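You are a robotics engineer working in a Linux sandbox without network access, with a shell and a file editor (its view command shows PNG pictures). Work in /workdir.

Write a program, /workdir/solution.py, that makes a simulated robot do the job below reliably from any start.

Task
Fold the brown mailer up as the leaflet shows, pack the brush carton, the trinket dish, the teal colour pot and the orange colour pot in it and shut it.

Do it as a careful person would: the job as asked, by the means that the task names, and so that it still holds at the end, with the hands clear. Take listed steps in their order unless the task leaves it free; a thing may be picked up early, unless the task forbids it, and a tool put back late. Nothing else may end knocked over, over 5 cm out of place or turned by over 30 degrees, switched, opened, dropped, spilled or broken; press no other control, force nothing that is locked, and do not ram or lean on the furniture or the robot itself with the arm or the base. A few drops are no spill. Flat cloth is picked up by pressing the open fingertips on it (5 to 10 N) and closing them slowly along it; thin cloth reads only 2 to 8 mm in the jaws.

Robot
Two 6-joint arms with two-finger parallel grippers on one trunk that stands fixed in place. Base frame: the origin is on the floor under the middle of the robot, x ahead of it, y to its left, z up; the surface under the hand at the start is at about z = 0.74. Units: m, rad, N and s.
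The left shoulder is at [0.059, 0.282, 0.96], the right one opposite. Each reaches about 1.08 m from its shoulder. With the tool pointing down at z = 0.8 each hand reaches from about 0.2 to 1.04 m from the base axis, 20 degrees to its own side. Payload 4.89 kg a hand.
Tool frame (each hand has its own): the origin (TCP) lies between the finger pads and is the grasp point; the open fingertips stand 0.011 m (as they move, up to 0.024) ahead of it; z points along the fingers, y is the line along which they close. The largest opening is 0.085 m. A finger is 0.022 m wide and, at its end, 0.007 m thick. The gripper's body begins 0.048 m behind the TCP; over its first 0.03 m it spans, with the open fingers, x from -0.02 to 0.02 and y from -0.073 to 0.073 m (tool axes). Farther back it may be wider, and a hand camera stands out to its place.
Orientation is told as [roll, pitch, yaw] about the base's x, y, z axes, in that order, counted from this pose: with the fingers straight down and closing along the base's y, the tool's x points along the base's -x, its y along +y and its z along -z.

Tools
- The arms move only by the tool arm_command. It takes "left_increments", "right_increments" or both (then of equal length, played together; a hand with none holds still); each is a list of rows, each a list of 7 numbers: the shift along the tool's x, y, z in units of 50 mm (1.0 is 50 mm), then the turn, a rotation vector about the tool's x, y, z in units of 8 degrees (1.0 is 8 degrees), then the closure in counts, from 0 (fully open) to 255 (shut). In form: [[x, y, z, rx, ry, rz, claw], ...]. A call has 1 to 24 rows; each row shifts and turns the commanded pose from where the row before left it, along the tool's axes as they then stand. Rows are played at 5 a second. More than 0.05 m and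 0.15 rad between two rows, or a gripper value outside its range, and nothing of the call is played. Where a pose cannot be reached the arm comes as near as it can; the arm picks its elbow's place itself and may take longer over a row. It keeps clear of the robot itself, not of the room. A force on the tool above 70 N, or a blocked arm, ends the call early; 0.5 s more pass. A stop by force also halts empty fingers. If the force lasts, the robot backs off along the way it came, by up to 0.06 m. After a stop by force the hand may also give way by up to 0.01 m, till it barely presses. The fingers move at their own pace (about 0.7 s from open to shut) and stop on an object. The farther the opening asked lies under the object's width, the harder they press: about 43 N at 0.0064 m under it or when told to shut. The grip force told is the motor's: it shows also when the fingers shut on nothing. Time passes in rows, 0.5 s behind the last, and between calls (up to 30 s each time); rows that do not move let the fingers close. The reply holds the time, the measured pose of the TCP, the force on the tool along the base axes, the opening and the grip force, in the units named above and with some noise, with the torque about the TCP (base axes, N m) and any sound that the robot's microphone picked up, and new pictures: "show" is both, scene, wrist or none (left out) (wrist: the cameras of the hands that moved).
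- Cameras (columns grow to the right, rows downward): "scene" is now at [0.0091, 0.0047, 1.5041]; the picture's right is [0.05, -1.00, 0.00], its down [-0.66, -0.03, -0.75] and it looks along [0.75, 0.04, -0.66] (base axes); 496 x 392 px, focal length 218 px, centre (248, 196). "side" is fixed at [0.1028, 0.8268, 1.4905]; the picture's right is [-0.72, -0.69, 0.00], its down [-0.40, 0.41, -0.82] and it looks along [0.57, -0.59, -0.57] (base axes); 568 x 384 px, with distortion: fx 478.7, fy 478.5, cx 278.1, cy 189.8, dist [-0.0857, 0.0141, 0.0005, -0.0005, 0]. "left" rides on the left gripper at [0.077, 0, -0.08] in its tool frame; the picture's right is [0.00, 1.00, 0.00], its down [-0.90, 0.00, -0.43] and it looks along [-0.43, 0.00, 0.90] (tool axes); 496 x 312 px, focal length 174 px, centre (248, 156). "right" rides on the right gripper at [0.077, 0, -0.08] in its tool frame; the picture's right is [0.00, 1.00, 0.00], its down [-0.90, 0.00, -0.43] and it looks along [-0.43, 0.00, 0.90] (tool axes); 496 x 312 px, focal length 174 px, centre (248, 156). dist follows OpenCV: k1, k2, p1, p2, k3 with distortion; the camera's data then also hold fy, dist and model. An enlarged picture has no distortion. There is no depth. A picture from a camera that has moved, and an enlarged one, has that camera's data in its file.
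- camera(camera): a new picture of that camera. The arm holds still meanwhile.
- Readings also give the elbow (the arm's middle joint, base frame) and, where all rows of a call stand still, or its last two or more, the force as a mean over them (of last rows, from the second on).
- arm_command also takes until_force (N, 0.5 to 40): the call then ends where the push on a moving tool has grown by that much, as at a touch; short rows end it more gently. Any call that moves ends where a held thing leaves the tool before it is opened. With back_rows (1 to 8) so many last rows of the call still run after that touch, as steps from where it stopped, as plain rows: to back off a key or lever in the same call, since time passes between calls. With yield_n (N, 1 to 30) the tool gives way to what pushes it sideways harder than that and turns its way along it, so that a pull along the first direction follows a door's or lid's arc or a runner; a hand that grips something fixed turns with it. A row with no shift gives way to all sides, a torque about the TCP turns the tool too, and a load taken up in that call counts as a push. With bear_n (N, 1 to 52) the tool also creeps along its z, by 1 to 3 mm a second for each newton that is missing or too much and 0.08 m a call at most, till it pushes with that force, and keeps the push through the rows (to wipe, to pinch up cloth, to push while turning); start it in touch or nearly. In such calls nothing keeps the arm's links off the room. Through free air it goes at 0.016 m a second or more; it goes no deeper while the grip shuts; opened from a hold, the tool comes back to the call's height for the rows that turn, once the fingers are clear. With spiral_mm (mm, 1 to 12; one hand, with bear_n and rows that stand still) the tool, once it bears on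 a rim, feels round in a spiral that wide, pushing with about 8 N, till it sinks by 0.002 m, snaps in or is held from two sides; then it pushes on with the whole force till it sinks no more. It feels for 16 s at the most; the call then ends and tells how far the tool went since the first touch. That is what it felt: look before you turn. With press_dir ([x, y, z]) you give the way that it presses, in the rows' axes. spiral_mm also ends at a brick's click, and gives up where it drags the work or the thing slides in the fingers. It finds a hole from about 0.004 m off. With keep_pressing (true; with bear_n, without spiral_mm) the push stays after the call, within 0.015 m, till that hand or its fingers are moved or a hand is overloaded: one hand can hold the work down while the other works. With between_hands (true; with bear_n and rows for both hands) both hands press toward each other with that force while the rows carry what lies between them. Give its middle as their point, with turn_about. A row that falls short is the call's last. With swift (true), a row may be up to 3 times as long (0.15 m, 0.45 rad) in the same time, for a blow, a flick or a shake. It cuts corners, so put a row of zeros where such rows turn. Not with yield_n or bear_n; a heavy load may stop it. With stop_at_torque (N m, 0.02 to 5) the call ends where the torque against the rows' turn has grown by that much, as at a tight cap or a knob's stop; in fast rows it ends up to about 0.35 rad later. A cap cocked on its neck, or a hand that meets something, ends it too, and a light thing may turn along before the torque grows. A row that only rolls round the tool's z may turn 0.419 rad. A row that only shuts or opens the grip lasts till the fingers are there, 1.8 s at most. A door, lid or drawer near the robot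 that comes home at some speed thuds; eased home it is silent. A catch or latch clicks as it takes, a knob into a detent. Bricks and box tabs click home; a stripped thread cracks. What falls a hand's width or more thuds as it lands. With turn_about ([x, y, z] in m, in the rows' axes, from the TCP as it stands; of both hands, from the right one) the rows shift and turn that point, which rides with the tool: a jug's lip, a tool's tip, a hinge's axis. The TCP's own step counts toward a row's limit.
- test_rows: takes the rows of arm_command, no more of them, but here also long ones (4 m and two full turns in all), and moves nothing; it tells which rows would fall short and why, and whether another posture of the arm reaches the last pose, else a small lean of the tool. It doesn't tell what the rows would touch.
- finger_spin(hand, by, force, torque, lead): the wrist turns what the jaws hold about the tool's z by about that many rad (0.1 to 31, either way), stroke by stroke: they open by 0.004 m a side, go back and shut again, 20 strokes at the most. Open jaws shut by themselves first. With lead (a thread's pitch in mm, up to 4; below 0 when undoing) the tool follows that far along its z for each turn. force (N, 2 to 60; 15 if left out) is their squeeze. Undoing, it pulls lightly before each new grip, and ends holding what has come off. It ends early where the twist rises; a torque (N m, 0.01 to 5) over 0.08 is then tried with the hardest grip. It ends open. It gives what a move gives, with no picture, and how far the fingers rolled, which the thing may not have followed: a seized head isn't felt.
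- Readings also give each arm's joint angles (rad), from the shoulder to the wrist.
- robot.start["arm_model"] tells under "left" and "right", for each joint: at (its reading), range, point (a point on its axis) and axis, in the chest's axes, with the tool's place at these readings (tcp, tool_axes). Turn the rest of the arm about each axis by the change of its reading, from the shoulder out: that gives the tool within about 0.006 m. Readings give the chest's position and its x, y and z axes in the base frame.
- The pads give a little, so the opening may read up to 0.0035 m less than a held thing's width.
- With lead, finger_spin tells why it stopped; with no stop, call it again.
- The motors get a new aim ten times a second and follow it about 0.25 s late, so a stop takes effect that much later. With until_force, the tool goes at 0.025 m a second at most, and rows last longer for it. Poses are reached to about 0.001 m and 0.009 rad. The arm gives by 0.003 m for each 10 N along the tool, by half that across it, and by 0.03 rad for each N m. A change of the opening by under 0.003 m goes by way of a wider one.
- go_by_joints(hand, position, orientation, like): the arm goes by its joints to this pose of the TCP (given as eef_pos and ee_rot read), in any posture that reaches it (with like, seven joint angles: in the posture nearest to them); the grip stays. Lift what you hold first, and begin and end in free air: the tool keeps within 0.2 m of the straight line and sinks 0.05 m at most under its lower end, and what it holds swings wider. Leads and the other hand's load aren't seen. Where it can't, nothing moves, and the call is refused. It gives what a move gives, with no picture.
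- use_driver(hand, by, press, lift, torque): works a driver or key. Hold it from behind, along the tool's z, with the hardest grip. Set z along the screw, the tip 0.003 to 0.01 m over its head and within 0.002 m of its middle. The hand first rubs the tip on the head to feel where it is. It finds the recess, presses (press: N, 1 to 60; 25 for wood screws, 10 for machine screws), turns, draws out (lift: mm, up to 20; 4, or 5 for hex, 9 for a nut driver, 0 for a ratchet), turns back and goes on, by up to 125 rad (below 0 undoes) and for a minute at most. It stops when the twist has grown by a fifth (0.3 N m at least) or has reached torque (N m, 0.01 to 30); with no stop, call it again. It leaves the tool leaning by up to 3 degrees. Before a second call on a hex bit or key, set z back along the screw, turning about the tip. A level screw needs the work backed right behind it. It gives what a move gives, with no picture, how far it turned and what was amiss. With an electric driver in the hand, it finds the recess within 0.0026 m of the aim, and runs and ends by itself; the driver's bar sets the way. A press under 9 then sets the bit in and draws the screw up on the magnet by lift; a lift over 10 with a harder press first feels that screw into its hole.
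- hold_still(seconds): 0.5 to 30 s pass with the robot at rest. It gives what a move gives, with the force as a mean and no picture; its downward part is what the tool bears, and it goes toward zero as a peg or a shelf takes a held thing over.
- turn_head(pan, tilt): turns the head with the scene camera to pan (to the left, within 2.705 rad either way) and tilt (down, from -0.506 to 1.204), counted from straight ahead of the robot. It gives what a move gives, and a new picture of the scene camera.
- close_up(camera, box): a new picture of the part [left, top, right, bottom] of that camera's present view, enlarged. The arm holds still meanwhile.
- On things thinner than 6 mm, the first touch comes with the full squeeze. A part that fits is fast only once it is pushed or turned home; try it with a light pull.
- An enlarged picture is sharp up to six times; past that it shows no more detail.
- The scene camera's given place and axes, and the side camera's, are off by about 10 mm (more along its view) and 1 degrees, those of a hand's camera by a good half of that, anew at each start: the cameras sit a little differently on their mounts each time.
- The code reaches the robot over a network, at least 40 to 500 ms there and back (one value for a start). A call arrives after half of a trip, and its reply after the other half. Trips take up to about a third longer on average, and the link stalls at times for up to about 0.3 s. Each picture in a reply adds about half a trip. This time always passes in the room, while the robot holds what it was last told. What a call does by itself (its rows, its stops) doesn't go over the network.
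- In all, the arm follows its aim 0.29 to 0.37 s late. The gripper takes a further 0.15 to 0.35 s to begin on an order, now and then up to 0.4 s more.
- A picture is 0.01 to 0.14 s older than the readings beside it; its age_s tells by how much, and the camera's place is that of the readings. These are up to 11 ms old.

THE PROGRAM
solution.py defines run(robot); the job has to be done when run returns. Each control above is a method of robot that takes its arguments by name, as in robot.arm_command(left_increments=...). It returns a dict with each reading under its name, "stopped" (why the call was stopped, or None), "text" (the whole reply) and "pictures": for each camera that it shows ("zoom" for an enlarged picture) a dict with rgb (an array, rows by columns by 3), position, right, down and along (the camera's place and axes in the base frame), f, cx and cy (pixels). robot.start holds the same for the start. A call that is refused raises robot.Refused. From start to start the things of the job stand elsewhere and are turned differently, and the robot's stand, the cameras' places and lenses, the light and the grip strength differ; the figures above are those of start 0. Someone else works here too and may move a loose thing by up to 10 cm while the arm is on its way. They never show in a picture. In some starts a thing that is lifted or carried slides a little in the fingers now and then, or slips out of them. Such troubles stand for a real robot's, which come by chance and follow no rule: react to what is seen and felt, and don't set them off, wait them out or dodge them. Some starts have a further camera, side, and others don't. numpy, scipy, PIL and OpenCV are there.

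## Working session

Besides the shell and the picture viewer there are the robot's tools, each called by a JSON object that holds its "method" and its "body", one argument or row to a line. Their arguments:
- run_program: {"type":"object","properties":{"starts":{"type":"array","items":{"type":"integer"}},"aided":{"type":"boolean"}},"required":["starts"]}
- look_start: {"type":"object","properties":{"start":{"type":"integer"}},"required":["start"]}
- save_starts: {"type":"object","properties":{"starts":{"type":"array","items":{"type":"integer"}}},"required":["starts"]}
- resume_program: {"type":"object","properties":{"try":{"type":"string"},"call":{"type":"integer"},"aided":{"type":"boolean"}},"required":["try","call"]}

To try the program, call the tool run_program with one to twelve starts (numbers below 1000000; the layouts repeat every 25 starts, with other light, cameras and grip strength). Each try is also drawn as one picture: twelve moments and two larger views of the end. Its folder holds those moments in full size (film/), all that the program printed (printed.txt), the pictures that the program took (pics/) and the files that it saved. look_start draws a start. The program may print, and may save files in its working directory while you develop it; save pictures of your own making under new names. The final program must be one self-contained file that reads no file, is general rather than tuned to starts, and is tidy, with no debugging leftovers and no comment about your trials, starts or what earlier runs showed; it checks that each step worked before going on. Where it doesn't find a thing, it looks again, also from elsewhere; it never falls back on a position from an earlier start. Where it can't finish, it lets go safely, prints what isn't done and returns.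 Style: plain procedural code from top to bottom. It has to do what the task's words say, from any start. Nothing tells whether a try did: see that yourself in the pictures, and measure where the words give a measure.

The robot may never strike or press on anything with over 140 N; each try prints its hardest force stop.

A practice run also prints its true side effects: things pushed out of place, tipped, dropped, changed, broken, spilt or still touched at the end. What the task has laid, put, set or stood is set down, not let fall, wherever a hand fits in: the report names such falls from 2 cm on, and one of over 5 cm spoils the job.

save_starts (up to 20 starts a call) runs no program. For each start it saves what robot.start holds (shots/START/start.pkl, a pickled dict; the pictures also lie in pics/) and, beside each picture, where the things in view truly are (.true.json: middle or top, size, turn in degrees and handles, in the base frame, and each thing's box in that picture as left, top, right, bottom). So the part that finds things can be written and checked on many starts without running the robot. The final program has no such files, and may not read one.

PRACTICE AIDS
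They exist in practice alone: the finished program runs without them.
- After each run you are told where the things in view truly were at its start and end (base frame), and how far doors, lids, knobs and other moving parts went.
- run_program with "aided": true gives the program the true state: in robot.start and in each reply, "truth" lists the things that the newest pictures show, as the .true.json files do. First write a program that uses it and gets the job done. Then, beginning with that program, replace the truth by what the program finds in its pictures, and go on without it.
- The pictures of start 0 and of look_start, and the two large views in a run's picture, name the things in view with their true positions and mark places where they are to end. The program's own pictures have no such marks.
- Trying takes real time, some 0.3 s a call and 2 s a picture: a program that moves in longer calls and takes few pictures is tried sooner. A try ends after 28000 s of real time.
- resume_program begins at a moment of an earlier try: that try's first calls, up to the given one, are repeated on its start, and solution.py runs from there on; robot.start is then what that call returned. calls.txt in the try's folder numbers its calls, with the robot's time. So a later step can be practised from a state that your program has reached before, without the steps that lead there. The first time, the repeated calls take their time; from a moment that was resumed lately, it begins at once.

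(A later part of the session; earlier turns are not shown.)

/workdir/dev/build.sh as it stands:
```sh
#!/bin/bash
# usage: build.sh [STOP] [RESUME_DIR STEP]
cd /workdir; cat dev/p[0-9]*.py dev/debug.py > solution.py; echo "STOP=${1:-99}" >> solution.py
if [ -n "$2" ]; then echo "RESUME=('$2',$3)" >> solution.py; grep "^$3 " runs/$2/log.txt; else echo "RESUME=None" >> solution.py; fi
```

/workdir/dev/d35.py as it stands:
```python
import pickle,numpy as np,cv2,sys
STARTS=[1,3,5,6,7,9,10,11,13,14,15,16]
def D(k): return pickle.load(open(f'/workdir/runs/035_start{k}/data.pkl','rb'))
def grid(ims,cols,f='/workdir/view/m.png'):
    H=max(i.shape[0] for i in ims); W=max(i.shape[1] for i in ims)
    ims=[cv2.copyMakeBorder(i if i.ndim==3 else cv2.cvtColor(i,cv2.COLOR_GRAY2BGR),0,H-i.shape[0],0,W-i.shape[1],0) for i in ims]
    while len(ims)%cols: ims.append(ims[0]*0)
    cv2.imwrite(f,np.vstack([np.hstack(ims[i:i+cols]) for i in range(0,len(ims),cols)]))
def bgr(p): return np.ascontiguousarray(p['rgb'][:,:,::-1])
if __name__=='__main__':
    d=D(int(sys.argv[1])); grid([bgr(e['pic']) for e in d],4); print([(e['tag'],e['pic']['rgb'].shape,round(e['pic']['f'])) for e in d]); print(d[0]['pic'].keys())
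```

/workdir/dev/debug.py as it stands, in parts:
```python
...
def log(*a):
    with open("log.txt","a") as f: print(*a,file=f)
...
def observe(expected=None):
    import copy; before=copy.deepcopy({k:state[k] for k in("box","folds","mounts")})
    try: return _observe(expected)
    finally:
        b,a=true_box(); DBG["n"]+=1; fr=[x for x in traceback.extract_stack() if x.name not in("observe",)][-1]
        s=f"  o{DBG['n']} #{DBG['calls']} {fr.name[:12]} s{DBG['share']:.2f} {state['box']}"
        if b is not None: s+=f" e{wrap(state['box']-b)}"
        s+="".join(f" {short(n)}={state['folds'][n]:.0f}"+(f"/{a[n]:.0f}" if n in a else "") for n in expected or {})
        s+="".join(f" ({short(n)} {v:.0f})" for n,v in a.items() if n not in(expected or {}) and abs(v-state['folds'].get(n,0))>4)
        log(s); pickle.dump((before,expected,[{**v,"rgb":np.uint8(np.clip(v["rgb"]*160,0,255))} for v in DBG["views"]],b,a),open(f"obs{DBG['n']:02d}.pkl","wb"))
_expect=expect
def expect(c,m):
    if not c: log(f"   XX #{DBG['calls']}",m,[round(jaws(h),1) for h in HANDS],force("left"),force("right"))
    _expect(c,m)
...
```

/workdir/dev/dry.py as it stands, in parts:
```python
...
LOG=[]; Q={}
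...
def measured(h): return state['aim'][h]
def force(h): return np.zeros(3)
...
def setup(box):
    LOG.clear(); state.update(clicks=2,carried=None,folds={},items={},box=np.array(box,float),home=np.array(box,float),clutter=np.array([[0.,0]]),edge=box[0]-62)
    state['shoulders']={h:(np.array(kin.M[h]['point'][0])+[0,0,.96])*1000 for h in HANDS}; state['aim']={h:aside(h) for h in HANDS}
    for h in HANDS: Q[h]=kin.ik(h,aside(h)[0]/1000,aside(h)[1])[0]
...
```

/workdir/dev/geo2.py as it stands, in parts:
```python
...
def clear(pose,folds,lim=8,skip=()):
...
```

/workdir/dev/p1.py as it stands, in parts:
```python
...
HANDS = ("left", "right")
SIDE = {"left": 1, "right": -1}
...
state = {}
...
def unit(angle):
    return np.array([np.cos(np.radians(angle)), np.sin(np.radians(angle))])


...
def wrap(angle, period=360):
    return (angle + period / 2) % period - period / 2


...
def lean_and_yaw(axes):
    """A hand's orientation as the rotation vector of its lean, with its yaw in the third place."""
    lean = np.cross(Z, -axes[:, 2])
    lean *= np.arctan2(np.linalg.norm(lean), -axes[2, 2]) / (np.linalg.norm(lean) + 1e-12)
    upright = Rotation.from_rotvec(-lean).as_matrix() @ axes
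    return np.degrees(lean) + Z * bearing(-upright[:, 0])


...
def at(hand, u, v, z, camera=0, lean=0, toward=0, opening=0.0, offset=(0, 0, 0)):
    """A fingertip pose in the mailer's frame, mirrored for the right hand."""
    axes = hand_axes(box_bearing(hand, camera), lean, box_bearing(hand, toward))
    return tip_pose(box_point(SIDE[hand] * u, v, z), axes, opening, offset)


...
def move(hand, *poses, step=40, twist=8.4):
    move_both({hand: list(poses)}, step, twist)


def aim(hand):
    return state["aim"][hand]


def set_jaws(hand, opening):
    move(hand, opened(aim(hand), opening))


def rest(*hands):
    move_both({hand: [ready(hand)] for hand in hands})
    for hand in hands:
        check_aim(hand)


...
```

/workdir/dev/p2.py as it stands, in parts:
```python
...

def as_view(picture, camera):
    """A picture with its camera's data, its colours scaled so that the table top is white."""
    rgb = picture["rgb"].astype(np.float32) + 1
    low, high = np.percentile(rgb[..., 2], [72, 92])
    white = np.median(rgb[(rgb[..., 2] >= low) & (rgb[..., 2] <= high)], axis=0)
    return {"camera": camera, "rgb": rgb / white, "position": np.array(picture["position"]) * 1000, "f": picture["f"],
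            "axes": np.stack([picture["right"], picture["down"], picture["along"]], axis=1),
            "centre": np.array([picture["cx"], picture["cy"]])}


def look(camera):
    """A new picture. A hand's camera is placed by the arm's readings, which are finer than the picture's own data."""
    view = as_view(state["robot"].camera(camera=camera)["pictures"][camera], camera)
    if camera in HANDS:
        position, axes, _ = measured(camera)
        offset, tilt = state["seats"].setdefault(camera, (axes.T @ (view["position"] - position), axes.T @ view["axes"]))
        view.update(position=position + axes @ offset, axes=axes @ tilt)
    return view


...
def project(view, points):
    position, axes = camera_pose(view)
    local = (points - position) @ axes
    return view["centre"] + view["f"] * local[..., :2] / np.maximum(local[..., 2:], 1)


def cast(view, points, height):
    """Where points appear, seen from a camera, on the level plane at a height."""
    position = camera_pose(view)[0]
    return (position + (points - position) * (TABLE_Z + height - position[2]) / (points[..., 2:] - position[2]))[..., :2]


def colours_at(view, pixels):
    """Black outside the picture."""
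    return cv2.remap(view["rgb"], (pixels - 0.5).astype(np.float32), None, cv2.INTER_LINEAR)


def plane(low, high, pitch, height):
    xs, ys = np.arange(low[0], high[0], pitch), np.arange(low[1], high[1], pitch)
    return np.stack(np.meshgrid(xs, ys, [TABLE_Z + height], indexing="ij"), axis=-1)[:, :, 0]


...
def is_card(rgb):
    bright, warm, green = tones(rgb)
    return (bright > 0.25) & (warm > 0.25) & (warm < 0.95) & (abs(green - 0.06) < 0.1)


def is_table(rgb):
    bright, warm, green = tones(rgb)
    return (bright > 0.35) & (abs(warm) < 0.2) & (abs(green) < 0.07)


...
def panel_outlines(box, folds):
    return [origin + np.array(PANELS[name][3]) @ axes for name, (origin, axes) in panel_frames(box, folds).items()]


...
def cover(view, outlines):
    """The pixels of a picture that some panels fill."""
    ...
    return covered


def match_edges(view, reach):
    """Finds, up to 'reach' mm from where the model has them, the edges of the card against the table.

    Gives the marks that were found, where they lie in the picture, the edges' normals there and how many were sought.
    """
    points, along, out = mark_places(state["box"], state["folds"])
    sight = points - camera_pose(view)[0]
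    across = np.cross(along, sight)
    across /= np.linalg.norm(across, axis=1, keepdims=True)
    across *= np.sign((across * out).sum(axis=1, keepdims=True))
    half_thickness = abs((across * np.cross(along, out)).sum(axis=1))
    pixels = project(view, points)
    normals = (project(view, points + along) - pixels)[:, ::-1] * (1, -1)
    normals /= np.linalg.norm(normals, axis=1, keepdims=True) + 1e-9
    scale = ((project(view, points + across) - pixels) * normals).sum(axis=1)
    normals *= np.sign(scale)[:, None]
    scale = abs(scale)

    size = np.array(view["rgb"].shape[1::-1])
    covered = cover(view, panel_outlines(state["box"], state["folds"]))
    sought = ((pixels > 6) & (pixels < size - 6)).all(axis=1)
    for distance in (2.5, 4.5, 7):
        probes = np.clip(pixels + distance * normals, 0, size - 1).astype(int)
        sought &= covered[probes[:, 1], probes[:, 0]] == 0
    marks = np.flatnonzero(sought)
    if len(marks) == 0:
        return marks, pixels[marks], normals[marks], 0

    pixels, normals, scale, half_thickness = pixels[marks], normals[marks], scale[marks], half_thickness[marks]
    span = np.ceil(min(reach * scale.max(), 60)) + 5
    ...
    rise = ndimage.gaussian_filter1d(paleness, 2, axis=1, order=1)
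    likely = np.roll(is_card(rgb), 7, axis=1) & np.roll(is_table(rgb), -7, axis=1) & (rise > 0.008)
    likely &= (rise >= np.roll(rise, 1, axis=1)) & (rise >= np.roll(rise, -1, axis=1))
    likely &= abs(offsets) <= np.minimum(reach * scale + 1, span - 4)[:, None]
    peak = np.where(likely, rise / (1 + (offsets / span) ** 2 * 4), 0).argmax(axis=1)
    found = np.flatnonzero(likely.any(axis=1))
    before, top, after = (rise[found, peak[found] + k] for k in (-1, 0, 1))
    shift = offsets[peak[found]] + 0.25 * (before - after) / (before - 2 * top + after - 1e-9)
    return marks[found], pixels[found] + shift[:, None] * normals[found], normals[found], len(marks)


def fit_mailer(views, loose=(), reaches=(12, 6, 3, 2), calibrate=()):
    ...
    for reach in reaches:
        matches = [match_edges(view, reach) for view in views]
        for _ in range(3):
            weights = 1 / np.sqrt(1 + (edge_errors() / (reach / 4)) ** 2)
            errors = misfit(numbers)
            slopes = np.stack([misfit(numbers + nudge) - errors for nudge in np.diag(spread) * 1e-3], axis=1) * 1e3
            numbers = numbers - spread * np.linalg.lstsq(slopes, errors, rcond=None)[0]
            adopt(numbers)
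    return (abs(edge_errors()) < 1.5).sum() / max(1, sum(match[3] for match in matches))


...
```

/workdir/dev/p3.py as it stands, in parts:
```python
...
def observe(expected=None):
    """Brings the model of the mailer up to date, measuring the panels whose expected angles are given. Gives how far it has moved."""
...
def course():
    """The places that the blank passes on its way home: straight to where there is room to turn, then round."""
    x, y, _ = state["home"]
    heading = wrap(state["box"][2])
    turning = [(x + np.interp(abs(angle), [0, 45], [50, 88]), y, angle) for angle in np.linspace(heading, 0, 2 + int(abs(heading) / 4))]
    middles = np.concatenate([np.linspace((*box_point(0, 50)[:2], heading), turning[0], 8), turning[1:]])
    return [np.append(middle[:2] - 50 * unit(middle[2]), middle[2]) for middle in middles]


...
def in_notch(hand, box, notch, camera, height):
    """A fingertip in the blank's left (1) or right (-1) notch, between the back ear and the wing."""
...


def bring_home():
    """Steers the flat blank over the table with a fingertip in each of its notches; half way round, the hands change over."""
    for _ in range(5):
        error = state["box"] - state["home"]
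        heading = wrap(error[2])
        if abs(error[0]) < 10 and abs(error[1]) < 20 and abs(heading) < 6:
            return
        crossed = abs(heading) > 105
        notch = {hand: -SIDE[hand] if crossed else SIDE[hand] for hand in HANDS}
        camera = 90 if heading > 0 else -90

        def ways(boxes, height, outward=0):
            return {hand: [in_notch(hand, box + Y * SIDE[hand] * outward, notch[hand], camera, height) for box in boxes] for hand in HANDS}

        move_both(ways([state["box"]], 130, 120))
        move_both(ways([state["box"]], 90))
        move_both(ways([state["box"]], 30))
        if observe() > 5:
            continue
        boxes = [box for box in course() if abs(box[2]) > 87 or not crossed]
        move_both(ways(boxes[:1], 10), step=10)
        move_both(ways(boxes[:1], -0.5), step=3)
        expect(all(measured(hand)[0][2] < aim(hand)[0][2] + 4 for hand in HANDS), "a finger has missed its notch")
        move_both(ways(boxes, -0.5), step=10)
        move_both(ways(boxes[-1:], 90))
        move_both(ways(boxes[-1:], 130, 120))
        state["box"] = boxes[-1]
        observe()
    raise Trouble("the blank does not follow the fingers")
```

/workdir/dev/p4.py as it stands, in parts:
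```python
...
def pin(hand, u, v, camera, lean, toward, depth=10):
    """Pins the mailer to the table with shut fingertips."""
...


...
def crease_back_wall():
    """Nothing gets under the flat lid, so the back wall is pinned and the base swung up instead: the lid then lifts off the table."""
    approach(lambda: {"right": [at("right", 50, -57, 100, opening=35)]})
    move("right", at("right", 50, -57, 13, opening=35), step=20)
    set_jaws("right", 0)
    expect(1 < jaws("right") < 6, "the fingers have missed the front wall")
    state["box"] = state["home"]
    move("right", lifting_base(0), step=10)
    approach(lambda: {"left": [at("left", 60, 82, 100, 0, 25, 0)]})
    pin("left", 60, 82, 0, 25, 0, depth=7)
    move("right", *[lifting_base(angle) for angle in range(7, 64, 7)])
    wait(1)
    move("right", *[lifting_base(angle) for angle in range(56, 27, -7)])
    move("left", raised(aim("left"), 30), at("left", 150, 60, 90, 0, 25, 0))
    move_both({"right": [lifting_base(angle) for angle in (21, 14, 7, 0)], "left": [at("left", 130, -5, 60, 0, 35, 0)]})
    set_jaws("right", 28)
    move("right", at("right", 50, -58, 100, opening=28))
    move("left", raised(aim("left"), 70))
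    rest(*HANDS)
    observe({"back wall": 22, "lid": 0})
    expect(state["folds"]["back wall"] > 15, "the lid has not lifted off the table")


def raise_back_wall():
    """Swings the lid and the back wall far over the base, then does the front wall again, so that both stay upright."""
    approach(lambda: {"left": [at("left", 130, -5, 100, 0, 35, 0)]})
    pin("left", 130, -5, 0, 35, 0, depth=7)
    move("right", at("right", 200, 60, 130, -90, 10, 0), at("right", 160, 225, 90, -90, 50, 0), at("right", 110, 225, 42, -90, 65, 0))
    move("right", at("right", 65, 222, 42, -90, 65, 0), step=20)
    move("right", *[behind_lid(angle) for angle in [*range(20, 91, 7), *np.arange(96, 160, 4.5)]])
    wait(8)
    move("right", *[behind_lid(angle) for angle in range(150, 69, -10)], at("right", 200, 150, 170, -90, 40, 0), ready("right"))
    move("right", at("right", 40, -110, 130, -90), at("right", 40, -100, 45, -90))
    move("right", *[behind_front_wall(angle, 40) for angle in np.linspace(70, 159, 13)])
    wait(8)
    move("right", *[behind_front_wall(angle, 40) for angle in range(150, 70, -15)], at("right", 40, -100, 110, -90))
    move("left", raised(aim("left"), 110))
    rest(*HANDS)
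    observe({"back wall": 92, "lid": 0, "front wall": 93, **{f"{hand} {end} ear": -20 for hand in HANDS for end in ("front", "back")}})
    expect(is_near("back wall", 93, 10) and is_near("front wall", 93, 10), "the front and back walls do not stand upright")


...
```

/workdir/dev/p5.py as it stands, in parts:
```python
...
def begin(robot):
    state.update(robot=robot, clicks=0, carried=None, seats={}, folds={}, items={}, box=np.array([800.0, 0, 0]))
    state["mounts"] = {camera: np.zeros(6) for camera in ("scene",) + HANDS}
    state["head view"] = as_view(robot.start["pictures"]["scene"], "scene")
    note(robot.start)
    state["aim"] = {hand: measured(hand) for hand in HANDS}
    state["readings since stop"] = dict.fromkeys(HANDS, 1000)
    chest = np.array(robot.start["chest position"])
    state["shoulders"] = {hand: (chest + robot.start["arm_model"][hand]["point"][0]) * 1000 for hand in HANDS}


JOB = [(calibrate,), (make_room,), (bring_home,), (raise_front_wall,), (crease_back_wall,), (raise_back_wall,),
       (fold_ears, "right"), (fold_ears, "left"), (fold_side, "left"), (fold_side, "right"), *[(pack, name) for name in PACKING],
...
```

```bash
cd /workdir; cat > dev/obs.py <<'E'
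"""usage: obs.py RUN n n ...  redoes the observation offline and draws it"""
import sys,glob,pickle; sys.path.insert(0,'/workdir/dev')
for f in sorted(glob.glob('/workdir/dev/p[0-9]*.py')): exec(open(f).read())
from d35 import grid
np.set_printoptions(precision=1,suppress=True,linewidth=200)
def short(n): return "".join(w[0] for w in n.split()) if n!="lid" else n
def overlay(v,reach=2):
    im=np.ascontiguousarray(np.uint8(np.clip(v['rgb'][:,:,::-1]*200,0,255)))
    for o in panel_outlines(state['box'],state['folds']): cv2.polylines(im,[np.int32(np.clip(project(v,o)-.5,-2000,2000)*16)],True,(255,0,0),1,cv2.LINE_AA,4)
    for p in match_edges(v,reach)[1]: cv2.circle(im,tuple(np.int32((p-.5)*16)),20,(0,220,0),-1,cv2.LINE_AA,4)
    return im
def load(run,n):
    before,expected,V,b,a=pickle.load(open(f'/workdir/runs/{run}/obs{n:02d}.pkl','rb')); state.update(before)
    return expected,[{**v,'rgb':np.float32(v['rgb'])/160} for v in V],b,a
_fit=fit_mailer
def fit_mailer(*a,**k): state['share']=_fit(*a,**k); return state['share']
def redo(run,n):
    global mailer_views,table_views,spot_mailer
    expected,V,b,a=load(run,n); mailer_views=table_views=lambda:V; spot_mailer=lambda *a:0
    try: observe(expected)
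    except Trouble as t: print(t)
    print(run,n,f"s{state['share']:.2f}",state['box'],wrap(state['box']-b) if b is not None else '',*[f"{short(k)}={state['folds'][k]:.0f}/{a.get(k,np.nan):.0f}" for k in expected or {}]); return V
if __name__=='__main__':
    ims=[]
    for x in sys.argv[1:]:
        if '_' in x: run=x
        else: ims+=[overlay(v) for v in redo(run,int(x))]
    grid(ims,3)
E
python dev/obs.py 038_start0 8 10 038_start11 2; sed -n 64,70p runs/038_start0/calls.txt | cut -c1-250
```

```text
038_start0 8 s0.31 [663.2   4.1  -0.8] [ 0.2  0.3 -0.1]
038_start0 10 s0.41 [664.5   4.   -0.5] [ 0.4  0.3 -0.3]
038_start11 2 s0.45 [ 799.4   21.3 -126.2] [-0.6  0.3 -0.2]
64 87.5 s camera
65 89.0 s arm_command
66 90.6 s arm_command
67 94.8 s arm_command
68 96.3 s arm_command
69 97.9 s arm_command
70 98.1 s close_up
```

View /workdir/view/m.png

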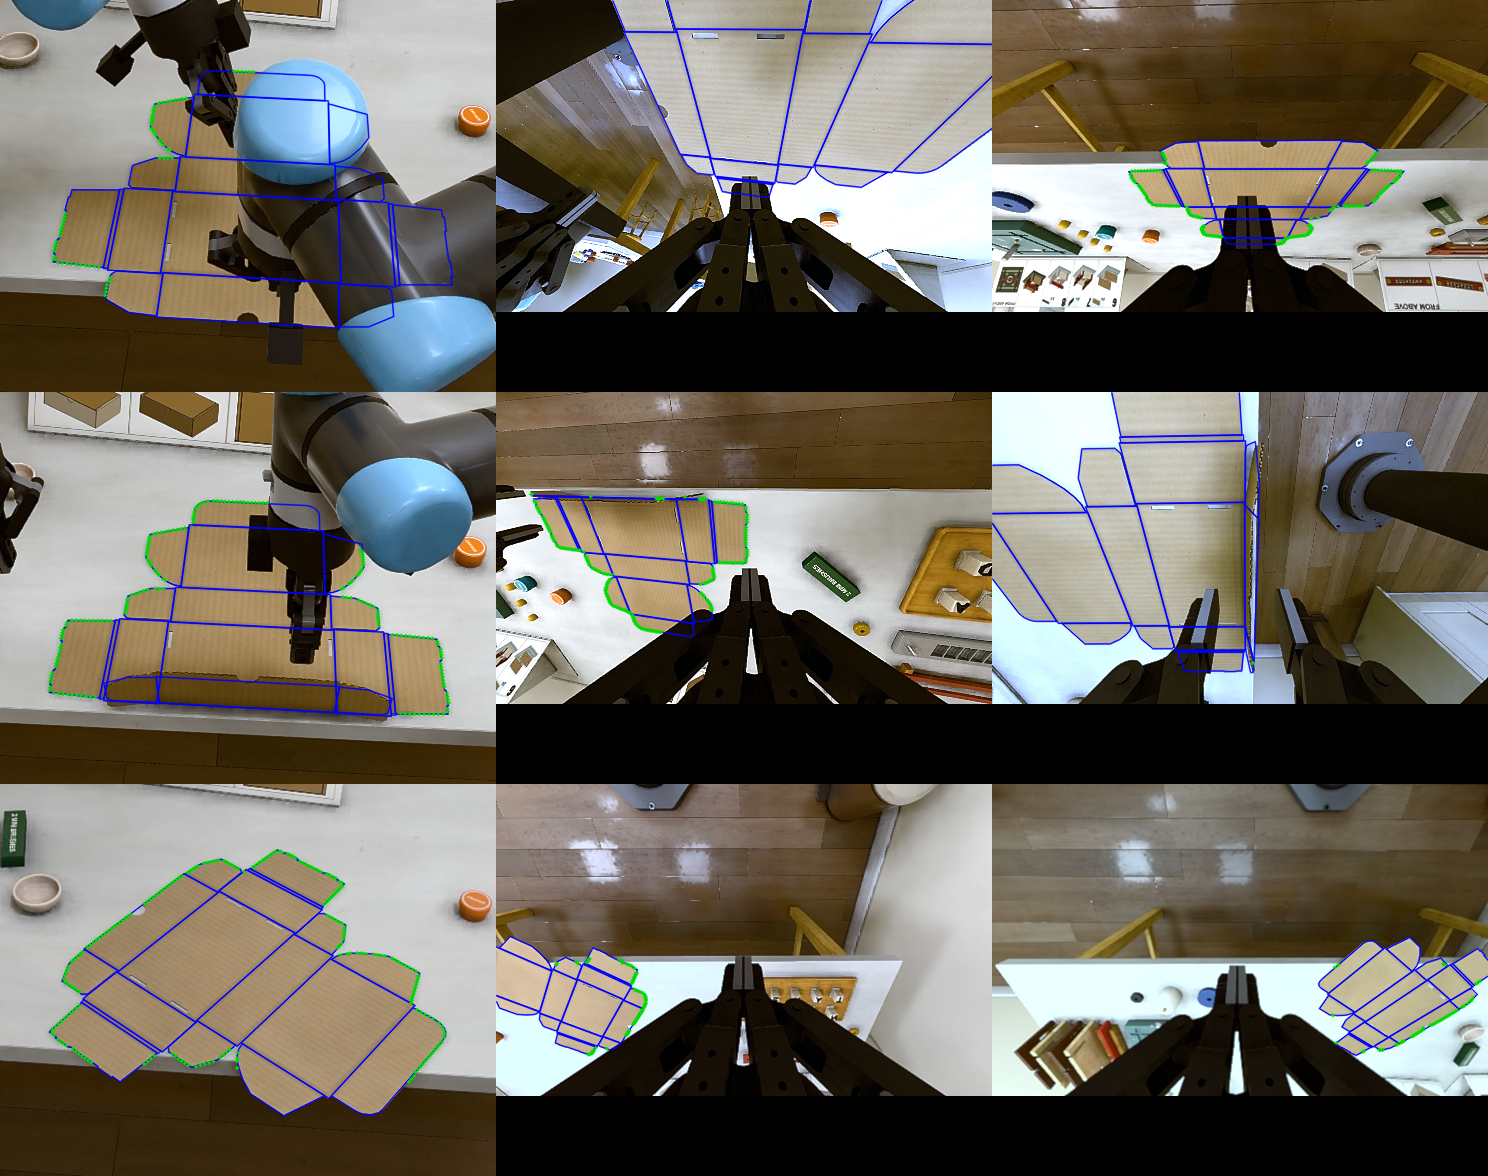

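```bash
cd /workdir; python - <<'E'
s=open('dev/p2.py').read()
a=s.index('def as_view'); b=s.index('def look(camera)')
s=s[:a]+'''def as_view(picture, camera):
    """A picture with its camera's data, its colours scaled so that the bare table top is white."""
    view = {"camera": camera, "rgb": picture["rgb"].astype(np.float32) + 1, "position": np.array(picture["position"]) * 1000,
            "axes": np.stack([picture["right"], picture["down"], picture["along"]], axis=1),
            "f": picture["f"], "centre": np.array([picture["cx"], picture["cy"]])}
    view["rgb"] /= table_colour(view)
    return view


def table_colour(view):
    pixels = project(view, plane((660, -400), (1060, 400), 8, 0))
    bare = colours_at({"rgb": view["rgb"] * (1 - cover(view, panel_outlines(state["box"], state["folds"])))[..., None]}, pixels)
    bare = bare[bare[..., 2] > 0.5 * np.percentile(view["rgb"][..., 2], 99)]
    if len(bare) < 20:
        bare = view["rgb"].reshape(-1, 3)
    return np.median(bare[bare[:, 2] >= np.percentile(bare[:, 2], 60)], axis=0)


'''+s[b:]
s=s.replace('''    sought = ((pixels > 6) & (pixels < size - 6)).all(axis=1)
''','''    sought = ((pixels > 6) & (pixels < size - 6)).all(axis=1) & (cast(view, points, 0)[:, 0] > state["edge"])
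''')
s=s.replace('''    return marks[found], pixels[found] + shift[:, None] * normals[found], normals[found], len(marks)
''','''    beside = rgb[:, len(offsets) // 2 + np.array([-7, 7])]
    in_sight = (is_card(beside) | is_table(beside)).all(axis=1) | likely.any(axis=1)
    return marks[found], pixels[found] + shift[:, None] * normals[found], normals[found], in_sight.sum()
''').replace("the edges' normals there and how many were sought.","the edges' normals there and how many were not hidden.")
s=s.replace("/ max(1, sum(match[3] for match in matches))","/ max(60, sum(match[3] for match in matches))")
open('dev/p2.py','w').write(s)
s=open('dev/p5.py').read()
s=s.replace("box=np.array([800.0, 0, 0]))","box=np.array([800.0, 0, 0]), edge=0)")
open('dev/p5.py','w').write(s)
s=open('dev/p4.py').read()
a=s.index('''    set_jaws("right", 28)\n'''); b=s.index('''    move("right", at("right", 200, 60, 130, -90, 10, 0)''')
s=s[:a]+'''    pin("left", 130, -5, 0, 35, 0, depth=7)
    set_jaws("right", 28)
    move("right", at("right", 50, -58, 100, opening=28))
    rest("right")
    observe({"back wall": 22})
    expect(state["folds"]["back wall"] > 12, "the lid has not lifted off the table")


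def fold_back_wall():
    """Swings the lid and the back wall far over the base, then does the front wall again, so that both stay upright."""
    crease_back_wall()
'''+s[b:]
open('dev/p4.py','w').write(s)
s=open('dev/p5.py').read()
s=s.replace("(crease_back_wall,), (raise_back_wall,),","(fold_back_wall,),")
open('dev/p5.py','w').write(s)
s=open('dev/debug.py').read()
s=s.replace('for k in("box","folds","mounts")','for k in("box","folds","mounts","edge")')
s=s.replace("_expect=expect","""_mb=move_both
def move_both(ways,step=40,twist=8.4):
    _mb(ways,step,twist); fr=[x for x in traceback.extract_stack() if x.name not in("move","move_both","set_jaws")][-1]
    if fr.name in TRACE: log(f"    {fr.name[:8]}:{fr.lineno}",*[f"{h[0]} d{measured(h)[0]-aim(h)[0]} f{force(h)} l{np.hypot(*lean_and_yaw(aim(h)[1])[:2]):.0f}" for h in ways])
_expect=expect""").replace('DBG={','TRACE=("bring_home","pin")\nDBG={')
open('dev/debug.py','w').write(s)
s=open('dev/obs.py').read()
s=s.replace("state.update(before)\n    return expected,[{**v,'rgb':np.float32(v['rgb'])/160} for v in V],b,a","state.update({'edge':596,**before}); V=[{**v,'rgb':np.float32(v['rgb'])/160} for v in V]\n    return expected,V,b,a")
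open('dev/obs.py','w').write(s)
E
cat > dev/t19.py <<'E'
exec(open('/workdir/dev/dry.py').read().split("if __name__")[0])
setup((708,-30,0))
for hd in (-100,-88,-75,-60):
  for cx,cy in ((796,-30),(776,-30),(796,10),(776,10)):
    s=f"{hd} {cx} {cy}:"
    for crossed in (1,0):
        box=np.append(np.array([cx,cy])-50*unit(hd),hd); LOG.clear()
        w=lambda z,o:{h:[in_notch(h,box+Y*SIDE[h]*o,-SIDE[h] if crossed else SIDE[h],-90,z)] for h in HANDS}
        move_both(w(130,150)); move_both(w(0,0)); s+=f" {LOG[-1][5]:.0f}"+str([round(np.hypot(*lean_and_yaw(aim(h)[1])[:2])) for h in HANDS]); move_both(w(130,150))
    print(s)
E
python dev/t19.py
```

```text
-100 796 -30: 73[0, 0] -9[21, 0]
-100 776 -30: 73[0, 0] 4[17, 0]
-100 796 10: 75[0, 0] 3[16, 0]
-100 776 10: 75[0, 0] 19[12, 0]
-88 796 -30: 57[0, 2] 19[21, 0]
-88 776 -30: 66[0, 0] 28[17, 0]
-88 796 10: 42[0, 6] 24[16, 0]
-88 776 10: 59[0, 2] 36[12, 0]
-75 796 -30: 31[0, 7] 54[20, 0]
-75 776 -30: 50[0, 3] 59[16, 0]
-75 796 10: 17[0, 10] 54[15, 0]
-75 776 10: 36[0, 6] 61[11, 0]
-60 796 -30: 5[0, 11] 83[17, 0]
-60 776 -30: 13[0, 7] 87[12, 0]
-60 796 10: -12[0, 15] 86[12, 0]
-60 776 10: 7[0, 11] 90[8, 0]
```

```bash
cd /workdir; sed -i 's/crossed = abs(heading) > 105/crossed = abs(heading) > 85/; s/abs(box\[2\]) > 87 or not crossed/abs(box[2]) > 73 or not crossed/; s/\[0, 45\], \[50, 88\]/[0, 45], [50, 76]/' dev/p3.py; python dev/t18.py | cut -c1-200; dev/build.sh
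```

```text
1 [656.   0.   0.] 442 
3 [708. -40.   0.] 653 bring_home:238l[ 0. 15. 14.] bring_home:238r[  0. 139.  14.] bring_home:239l[ 0. 16.  5.] bring_home:239r[  0. 127.   5.]
5 [658.   0.   0.] 644 
6 [708. -40.   0.] 665 bring_home:238l[ 0. 16. 14.] bring_home:238r[  0. 141.  14.] bring_home:239l[ 0. 13. 10.] bring_home:239r[  0. 129.  10.]
7 [708. -30.   0.] 659 bring_home:239l[ 0. 15.  9.] bring_home:239r[  0. 120.   9.]
9 [658.   0.   0.] 532 
10 [708.  30.   0.] 514 
11 [706. -30.   0.] 612 
13 [658.   0.   0.] 640 
14 [658.  30.   0.] 515 
15 [658. -40.   0.] 478 
16 [658. -40.   0.] 421 
```

{"method": "run_program", "body": {
  "starts": [0,11],
  "aided": true
}}

```text
start 0: the program ran to its end; ended at 232 s after 144 calls; force stops 0; side effects: none; picture: runs/039_start0/film.png
truly, at the start (base frame, m): brown mailer middle [0.752, 0.048, 0.741], turned -94.0 degrees; brush carton middle [0.725, 0.344, 0.749], turned -128.0 degrees; brown mailer inside top [0.756, 0.048, 0.742], turned -94.0 degrees; trinket dish middle [0.946, 0.316, 0.75], turned -110.0 degrees; colour pot middle [0.817, -0.344, 0.75], turned -179.0 degrees; colour pot middle [0.821, -0.221, 0.75], turned -159.0 degrees; brown mailer left inner wall middle [0.764, 0.224, 0.741], turned to 0.0 degrees (shut 90.0, open 0.0); brown mailer left wall top middle [0.762, 0.195, 0.741], turned to 0.0 degrees (shut 90.0, open 0.0); brown mailer left front ear middle [0.679, 0.167, 0.741], turned to -0.0 degrees (shut 90.0, open 0.0); brown mailer left outer wall middle [0.76, 0.166, 0.741], turned to -0.0 degrees (shut 90.0, open 0.0); brass thumb nut middle [0.83, 0.415, 0.746], turned -90.0 degrees; brown mailer left back ear middle [0.841, 0.155, 0.741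], turned to 0.0 degrees (shut 90.0, open 0.0); letter d block middle [0.68, 0.505, 0.76], turned 94.0 degrees; letter a block middle [0.74, 0.505, 0.76], turned -85.0 degrees; brown mailer right inner wall middle [0.739, -0.128, 0.741], turned to 0.0 degrees (shut 90.0, open 0.0); brown mailer right wall top middle [0.741, -0.099, 0.741], turned to 0.0 degrees (shut 90.0, open 0.0)
truly, at the end (base frame, m): brown mailer middle [0.656, -0.001, 0.741], turned -90.0 degrees; brush carton middle [0.725, 0.344, 0.749], turned -128.0 degrees; brown mailer inside top [0.66, -0.001, 0.742], turned -90.0 degrees; trinket dish middle [0.946, 0.316, 0.75], turned -110.0 degrees; colour pot middle [0.817, -0.344, 0.75], turned -179.0 degrees; colour pot middle [0.845, -0.251, 0.75], turned -159.0 degrees; brown mailer left lid wing middle [0.705, 0.102, 0.852], turned to 0.7 degrees (shut 90.0, open 0.0); brown mailer right lid wing middle [0.706, -0.103, 0.852], turned to 0.1 degrees (shut 90.0, open 0.0); brown mailer left inner wall middle [0.655, 0.175, 0.742], turned to 0.0 degrees (shut 90.0, open 0.0); brown mailer right inner wall middle [0.658, -0.177, 0.741], turned to -0.0 degrees (shut 90.0, open 0.0); brown mailer left wall top middle [0.655, 0.146, 0.741], turned to 1.3 degrees (shut 90.0, open 0.0); brown mailer left front ear middle [0.592, 0.11, 0.767], turned to -21.8 degrees (shut 90.0, open 0.0); brown mailer right front ear middle [0.594, -0.112, 0.767], turned to -21.8 degrees (shut 90.0, open 0.0); brown mailer right wall top middle [0.657, -0.148, 0.741], turned to 0.0 degrees (shut 90.0, open 0.0); brown mailer left outer wall middle [0.656, 0.117, 0.741], turned to -0.0 degrees (shut 90.0, open 0.0); brown mailer right outer wall middle [0.657, -0.119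, 0.741], turned to 0.0 degrees (shut 90.0, open 0.0)
truly, parts that move: brown mailer left inner wall turns from 90 (shut) to 0 (open) degrees: 0 at the start, 0 to 0 on the way, 0 at the end; brown mailer left wall top turns from 90 (shut) to 0 (open) degrees: 0 at the start, 0 to 2.2 on the way, 1.3 at the end; brown mailer left front ear turns from 90 (shut) to 0 (open) degrees: -0 at the start, -45.1 to -0 on the way, -21.8 at the end; brown mailer left outer wall turns from 90 (shut) to 0 (open) degrees: -0 at the start, -0.2 to 1.2 on the way, -0 at the end; brown mailer left back ear turns from 90 (shut) to 0 (open) degrees: 0 at the start, -43.4 to 1.3 on the way, -20.5 at the end; brown mailer right inner wall turns from 90 (shut) to 0 (open) degrees: 0 at the start, 0 to 0 on the way, -0 at the end; brown mailer right wall top turns from 90 (shut) to 0 (open) degrees: 0 at the start, 0 to 0 on the way, 0 at the end; brown mailer front wall turns from 90 (shut) to 0 (open) degrees: 0 at the start, 0 to 156.9 on the way, 93.4 at the end
TROUBLE the front and back walls do not stand upright

start 11: the program ran to its end; ended at 201 s after 141 calls; force stops 0; side effects: none; picture: runs/039_start11/film.png
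truly, at the start (base frame, m): brown mailer middle [0.8, 0.021, 0.741], turned 144.0 degrees; brush carton middle [0.977, 0.278, 0.749], turned -171.0 degrees; brown mailer inside top [0.797, 0.018, 0.742], turned 144.0 degrees; trinket dish middle [0.871, 0.229, 0.75], turned -143.0 degrees; colour pot middle [0.865, -0.387, 0.75], turned 134.0 degrees; colour pot middle [0.893, -0.287, 0.75], turned -119.0 degrees; brown mailer tuck flap middle [0.656, -0.176, 0.741], turned to -0.0 degrees (shut 90.0, open 0.0); brown mailer right lid wing middle [0.619, -0.053, 0.741], turned to 0.0 degrees (shut 90.0, open 0.0); brown mailer lid middle [0.703, -0.112, 0.741], turned to -0.0 degrees (shut 90.0, open 0.0); letter a block middle [0.73, 0.605, 0.76], turned -94.0 degrees; brown mailer left lid wing middle [0.785, -0.174, 0.741], turned to 0.0 degrees (shut 90.0, open 0.0); letter h block middle [0.73, 0.555, 0.76], turned -87.0 degrees; letter e block middle [0.73, 0.505, 0.76], turned -93.0 degrees; brown mailer right back ear middle [0.661, 0.022, 0.741], turned to 0.0 degrees (shut 90.0, open 0.0)
truly, at the end (base frame, m): brown mailer middle [0.704, -0.029, 0.741], turned -95.0 degrees; brush carton middle [0.804, 0.3, 0.749], turned -180.0 degrees; brown mailer inside top [0.708, -0.029, 0.742], turned -95.0 degrees; trinket dish middle [0.778, 0.239, 0.75], turned -142.0 degrees; colour pot middle [0.865, -0.387, 0.75], turned 134.0 degrees; colour pot middle [0.893, -0.287, 0.75], turned -119.0 degrees; brown mailer left inner wall middle [0.719, 0.147, 0.741], turned to 0.0 degrees (shut 90.0, open 0.0); brown mailer left back ear middle [0.795, 0.077, 0.741], turned to -0.0 degrees (shut 90.0, open 0.0); brown mailer left wall top middle [0.716,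 0.118, 0.741], turned to 0.0 degrees (shut 90.0, open 0.0); brown mailer right lid wing middle [0.862, -0.145, 0.741], turned to -0.1 degrees (shut 90.0, open 0.0); brown mailer right back ear middle [0.776, -0.148, 0.741], turned to 0.1 degrees (shut 90.0, open 0.0); brown mailer left lid wing middle [0.879, 0.06, 0.741], turned to 0.0 degrees (shut 90.0, open 0.0); brown mailer right inner wall middle [0.69, -0.205, 0.741], turned to -0.0 degrees (shut 90.0, open 0.0); brown mailer left outer wall middle [0.714, 0.089, 0.741], turned to 0.0 degrees (shut 90.0, open 0.0); brown mailer right wall top middle [0.692, -0.176, 0.741], turned to -0.0 degrees (shut 90.0, open 0.0); brass thumb nut middle [0.88, 0.365, 0.746], turned -90.0 degrees
truly, parts that move: brown mailer tuck flap turns from 90 (shut) to 0 (open) degrees: -0 at the start, -0 to 0.1 on the way, 0.1 at the end; brown mailer right lid wing turns from 90 (shut) to 0 (open) degrees: 0 at the start, -0.1 to 0 on the way, -0.1 at the end; brown mailer lid turns from 90 (shut) to 0 (open) degrees: -0 at the start, -0 to 0.1 on the way, 0.1 at the end; brown mailer left lid wing turns from 90 (shut) to 0 (open) degrees: 0 at the start, 0 to 0.2 on the way, 0 at the end; brown mailer right back ear turns from 90 (shut) to 0 (open) degrees: 0 at the start, 0 to 0.1 on the way, 0.1 at the end; brown mailer back wall turns from 90 (shut) to 0 (open) degrees: -0 at the start, -0.1 to -0 on the way, -0.1 at the end; brown mailer right outer wall turns from 90 (shut) to 0 (open) degrees: -0 at the start, -0 to -0 on the way, 0 at the end; brown mailer right wall top turns from 90 (shut) to 0 (open) degrees: -0 at the start, -0 to -0 on the way, -0 at the end
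TROUBLE the blank does not follow the fingers
```

```bash
cd /workdir; tail -n +7 runs/039_start0/log.txt; tail -n +7 runs/039_start11/log.txt | grep -v "l[0-9]* r d.*XXXX" | cut -c1-140 | head -60
```

```text
    bring_ho:876 l d[-0.4 -1.  -1.5] f[0.1 0.  0.4] l0 r d[ 0.4 -0.4 -1.3] f[-0.3  0.2 -0.6] l0
    bring_ho:877 l d[-0.5  0.3 -0.2] f[ 0.  -0.1 -0.1] l0 r d[ 1.7 -0.3 -0.2] f[-0.2  0.8  0.3] l0
    bring_ho:878 l d[-0.5  0.3 -1.1] f[ 0.2 -1.1  0. ] l0 r d[ 0.9 -1.6 -0.8] f[-0.5 -1.2  0.5] l0
  o4 #64 bring_home s0.97 [751.8  48.1  -4.1] e[ 0.3 -0.2 -0. ]
    bring_ho:882 l d[-0.  -0.2 -0.9] f[-0.1 -0.4  0.8] l0 r d[ 0.3 -1.5 -1.1] f[ 0.5  0.2 -0.2] l0
    bring_ho:883 l d[-0.  -0.3  0.5] f[-0.6  0.3  2.8] l0 r d[ 0.5 -1.3  0.5] f[-0.7 -0.3  2.6] l0
    bring_ho:885 l d[-0.1 -0.4  2.2] f[ 1.1 -0.7  7.7] l0 r d[-0.8 -1.5  2.2] f[-2.  -2.5  8.4] l0
    bring_ho:886 l d[-1.3  0.9 -1. ] f[ 0.3  0.5 -0.4] l0 r d[-0.3 -1.  -1.7] f[-0.3 -0.3  0. ] l0
    bring_ho:887 l d[-0.5  0.2 -1.3] f[0.2 0.6 0.3] l0 r d[-0.4 -1.3 -1.3] f[ 0.2 -0.6  0.4] l0
  o5 #72 bring_home s0.98 [677.5  12.8  -2.4] e[0.5 0.2 0.1]
    bring_ho:876 l d[-1.2 -0.7 -1.3] f[-0.3 -0.3  0.2] l0 r d[ 0.1 -1.8 -1.8] f[0.8 1.3 0.6] l0
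    bring_ho:877 l d[-0.5  0.1 -0.8] f[ 0.   0.  -0.6] l0 r d[-0.4 -0.  -0.5] f[0.1 0.1 0.2] l0
    bring_ho:878 l d[ 0.6  0.6 -0.1] f[ 0.1  0.4 -0.6] l0 r d[-0.3  0.1 -0.7] f[-0.1  0.5  0.6] l0
  o6 #78 bring_home s0.98 [677.6  12.7  -2.4] e[0.5 0.1 0.1]
    bring_ho:882 l d[-0.6 -0.4 -1. ] f[ 0.6 -0.4  1. ] l0 r d[-0.2  0.4 -1.1] f[-0.1 -0.4  0.6] l0
    bring_ho:883 l d[-0.5  0.   0.5] f[-0.1  0.3  1.9] l0 r d[ 0.  -0.7  0.8] f[-0.6  0.6  2.5] l0
    bring_ho:885 l d[-0.6  0.   1.8] f[ 1.8 -0.8  4.6] l0 r d[-0.8 -1.   0.4] f[-3.  -2.6  5.7] l0
    bring_ho:886 l d[ 0.  -0.3 -1.4] f[-0.7 -0.5 -0.3] l0 r d[ 1.  -0.3 -1.5] f[ 0.  -0.2 -0.2] l0
    bring_ho:887 l d[-1.   1.5 -1. ] f[-0.2  0.6 -0.5] l0 r d[ 1.4 -1.4 -2.4] f[ 0.2 -0.5  0.1] l0
  o7 #86 bring_home s0.98 [662.7   5.5  -1. ] e[ 0.4  0.5 -0.1]
3 raise_front_wall #86 t112
  o8 #91 approach s0.87 [662.5   5.1  -1.1] e[ 0.3  0.1 -0.1]
    pin:897 l d[ 0.1  0.8 -0.7] f[-0.2 -0.8  1.5] l25
    pin:898 l d[ 0.3  1.  14.6] f[-6.7  4.3 32.3] l25
  o9 #103 raise_front_ s0.96 [663.1   5.2  -0.9] e[0.4 0.2 0. ] fw=79 lfe=-1/-11 rfe=-0/-11
4 fold_back_wall #103 t145
  o10 #107 approach s0.94 [662.8   5.4  -0.9] e[-0.2  0.5  0.2] (fw 85) (rfe -11) (lfe -11)
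  o11 #114 approach s0.91 [656.8  -0.9  -0.1] e[ 0.8  0.1 -0.1] (fw 90) (rfe -11)
    pin:897 l d[-0.1  0.6  0.1] f[ 0.2  0.9 -0.4] l25
    pin:898 l d[-0.2  0.4 11.7] f[-4.1  0.5 25.3] l25
    pin:897 l d[-0.4 -0.4 -0.5] f[-0.2 -0.6 -0.8] l35
    pin:898 l d[-0.2  0.3 13.6] f[-9.9  2.1 33.6] l35
  o12 #129 crease_back_ s0.87 [655.1  -1.2  -0.1] e[ 0.1 -0.2 -0.1] bw=26/26 (lfe -11) (fw 85)
  o13 #144 fold_back_wa s0.95 [656.5  -0.6   0.3] e[0.2 0.4 0.1] bw=137 lid=37 fw=54 lfe=-30/-22 lbe=-1 rfe=-18/-22 rbe=-1
   XX #144 the front and back walls do not stand upright [0.0, 0.0] [-0.1  0.3 -0.9] [-0.6 -0.3 -0.2]
end 230.7
    bring_ho:876 l d[-0.8 -0.1 -0.2] f[ 0.7 -0.9  0.1] l0 r d[0.4 0.9 1.5] f[ 0.1 -0.4 -0.2] l0
    bring_ho:877 l d[-0.7 -0.   1.2] f[-0.5  0.6 -0.9] l0 r d[0.2 1.4 0.2] f[ 0.4  0.3 -0.7] l0
    bring_ho:878 l d[ 0.2 -0.3  0.1] f[ 0.6  0.1 -0.4] l0 r d[-0.2  0.   0.9] f[-0.1 -0.6  0. ] l0
  o4 #64 bring_home s0.92 [ 799.1   21.2 -126. ] e[-0.7 -0.1 -0. ]
    bring_ho:882 l d[-0.7 -0.3  0.6] f[-0.5 -0.5  0.4] l0 r d[0.2 0.7 1.1] f[-1.1  0.6 -0.2] l0
    bring_ho:883 l d[-0.6  0.8  0.4] f[-1.2  0.4  0.2] l0 r d[-0.4  0.4  0.5] f[0.5 0.3 0. ] l0
    bring_ho:885 l d[-0.5 -0.4  2.4] f[-2.2  1.9  4.6] l0 r d[0.2 0.4 2.3] f[-0.2 -1.1  3.9] l4
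    bring_ho:886 l d[ 0.5 -0.3  0. ] f[ 0.7  0.2 -0.6] l0 r d[ 0.1  0.7 -0.7] f[ 0.1 -0.3  0. ] l6
    bring_ho:887 l d[-0.5  0.1  0.3] f[-1.2  0.   0.5] l0 r d[0.6 0.3 0.1] f[-0.2  0.6 -0.4] l0
  o5 #78 bring_home s0.98 [792.2   2.3 -92.9] e[ 0.4 -0.6 -0.2]
    bring_ho:876 l d[-0.4 -1.4  0.5] f[ 0.2 -0.4  0.2] l0 r d[0.2 1.2 1. ] f[ 0.8 -0.1  0. ] l0
    bring_ho:877 l d[-0.2 -1.8  0.1] f[-0.3  0.1  0.6] l0 r d[-1.1  1.8 -0.3] f[-0.1  1.5  0.3] l0
    bring_ho:878 l d[-0.3 -1.6  0.8] f[0.6 0.3 0.1] l0 r d[-0.8  0.6  1.3] f[ 0.2 -0.3 -0.3] l0
  o6 #84 bring_home s0.77 [791.9   2.6 -92.8] e[-0.  -0.1  0.1]
    bring_ho:882 l d[-0.5 -1.8  0.6] f[ 0.1  0.  -0.2] l0 r d[-0.1  1.4  0.1] f[0.6 0.6 0.7] l0
    bring_ho:883 l d[-0.5 -0.6  0.6] f[0.8 0.  0.4] l0 r d[-0.6  1.2  0.5] f[-0.5 -1.   0.3] l0
    bring_ho:885 l d[-1.3 -0.8  0.5] f[-1.3 -0.2  2.3] l0 r d[-0.4  0.4  2.1] f[ 0.4 -2.   4.3] l4
    bring_ho:886 l d[-0.5 -1.5 -0.4] f[-1.4 -0.8 -0.3] l0 r d[-0.8  0.2  0.2] f[-0.1  0.8 -1. ] l6
    bring_ho:887 l d[-0.4 -0.1 -0.1] f[ 0.3 -0.4  1.2] l0 r d[-0.2 -0.3  0. ] f[ 0.1 -0.3 -0.2] l0
  o7 #92 bring_home s0.97 [784.4   4.6 -80.1] e[ 0.3 -0.4 -0.3]
    bring_ho:876 l d[-0.8  0.5 -0.7] f[ 0.6 -0.2  0.4] l12 r d[-1.   1.2  0.1] f[-0.2 -0.2 -0.2] l0
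    bring_ho:877 l d[-0.6  0.3 -0.9] f[ 0.   0.4 -0.2] l23 r d[-0.5  2.5  0.8] f[ 0.3  0.5 -1.4] l0
    bring_ho:878 l d[-0.7 -0.3 -0.5] f[-0.5  0.7  0.5] l22 r d[-0.4  1.4  0.5] f[-0.2 -0.3  0.5] l0
  o8 #98 bring_home s0.89 [784.1   4.4 -80.1] e[-0.3 -0.4  0. ]
    bring_ho:882 l d[-0.3 -0.9  0. ] f[0.4 0.4 0.4] l22 r d[0.1 0.6 0.8] f[ 0.8 -0.2 -0.5] l0
    bring_ho:883 l d[-0.6 -0.8 -0.4] f[0.3 0.1 0.2] l22 r d[-0.4  0.6  1. ] f[0.2 0.7 0.7] l0
    bring_ho:885 l d[-0.2 -0.6  2.3] f[ 2.2 -2.2  5.8] l0 r d[-0.1  0.8  2.4] f[-2.3 -1.2  5.3] l0
    bring_ho:886 l d[-0.3 -0.9 -0.4] f[ 0.2  0.3 -0.2] l0 r d[-0.1  0.8  0.4] f[ 0.   0.4 -0.5] l0
    bring_ho:887 l d[-0.5 -0.5 -1. ] f[-0.1  0.1 -0.1] l0 r d[ 0.2 -0.2  0.7] f[ 0.6 -0.1 -0.8] l0
  o9 #113 bring_home s0.98 [710.7  -6.4 -18.4] e[ 0.5 -0.3 -0.1]
    bring_ho:876 l d[-1.  -1.1  0.2] f[-0.5 -0.2  0.6] l0 r d[0.3 0.8 0.8] f[-0.1 -0.7 -0.4] l0
    bring_ho:877 l d[-1.  -2.3  0.4] f[-0.1 -0.4 -1.3] l0 r d[-0.9  0.9  1.1] f[-0.8 -0.4 -0.1] l0
    bring_ho:878 l d[-0.6 -2.  -0.3] f[-0.3 -0.3 -0.3] l0 r d[-0.3  1.7  1.9] f[-0.3 -0.1  0.6] l0
  o10 #119 bring_home s0.98 [710.9  -6.6 -18.5] e[ 0.4 -0.5 -0.2]
    bring_ho:882 l d[-0.3 -1.4 -0.7] f[ 0.  -0.2  0.2] l0 r d[-0.1  1.   1. ] f[ 0.   0.6 -0.5] l0
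    bring_ho:883 l d[-0.2 -1.4  0.4] f[ 0.4 -0.1  2.6] l0 r d[-0.3  0.9  0.5] f[ 0.3 -0.1 -1. ] l0
    bring_ho:885 l d[-0.5 -2.1  2.4] f[ 0.2 -0.9  6.2] l0 r d[-0.6  1.3  2.4] f[-0.8 -0.8  4.9] l0
    bring_ho:886 l d[-1.3 -0.5 -0.9] f[0.1 0.  0.1] l0 r d[-0.6  0.7  0.9] f[0.1 0.3 0.5] l0
    bring_ho:887 l d[-1.7 -0.4 -0.4] f[-0.4  0.2  0.3] l0 r d[-0.1  1.5  1.2] f[-0.1  0.1  0. ] l0
  o11 #127 bring_home s0.98 [705.7 -23.8  -7.2] e[0.5 0.2 0.1]
    bring_ho:876 l d[-1.3 -1.4 -0.6] f[-0.3  0.2 -0.4] l0 r d[-0.3  1.2  0.9] f[ 0.2 -0.7 -0.2] l0
    bring_ho:877 l d[-0.8 -1.8  0. ] f[ 0.3 -1.3  1. ] l0 r d[-0.6  1.5  1.3] f[-0.2  0.2  0.5] l0
    bring_ho:878 l d[-1.8 -1.8  0.8] f[-0.2 -0.5  0.6] l0 r d[-0.6  1.7  1.3] f[-0.1 -0.6  0.8] l0
  o12 #133 bring_home s0.96 [705.6 -24.1  -7.2] e[ 0.3 -0.2  0. ]
    bring_ho:882 l d[-1.1 -1.7 -0.4] f[0.1 0.6 0.6] l0 r d[-0.4  0.9  0.9] f[-0.3 -1.4 -0.2] l0
    bring_ho:883 l d[-1.1 -1.9  0.5] f[-0.4  0.1  0.7] l0 r d[-0.6  0.8  0.5] f[-0.3  0.1  0.9] l0
    bring_ho:885 l d[-0.1 -1.9  1.6] f[ 1.3 -1.4  3.5] l0 r d[-0.4  1.4  2.2] f[-0.1 -2.   4.8] l0
    bring_ho:886 l d[-0.8 -1.4  0.1] f[-0.3  0.7  0.4] l0 r d[-0.7  1.1  1.2] f[-0.3 -0.2 -0.7] l0
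    bring_ho:887 l d[-0.6 -1.   0.2] f[ 0.9  0.6 -0.1] l0 r d[0.  0.9 0.5] f[-0.8  0.3  0.3] l0
  o13 #141 bring_home s0.98 [704.8 -28.6  -4.7] e[0.8 0.6 0.3]
end 199.8
```

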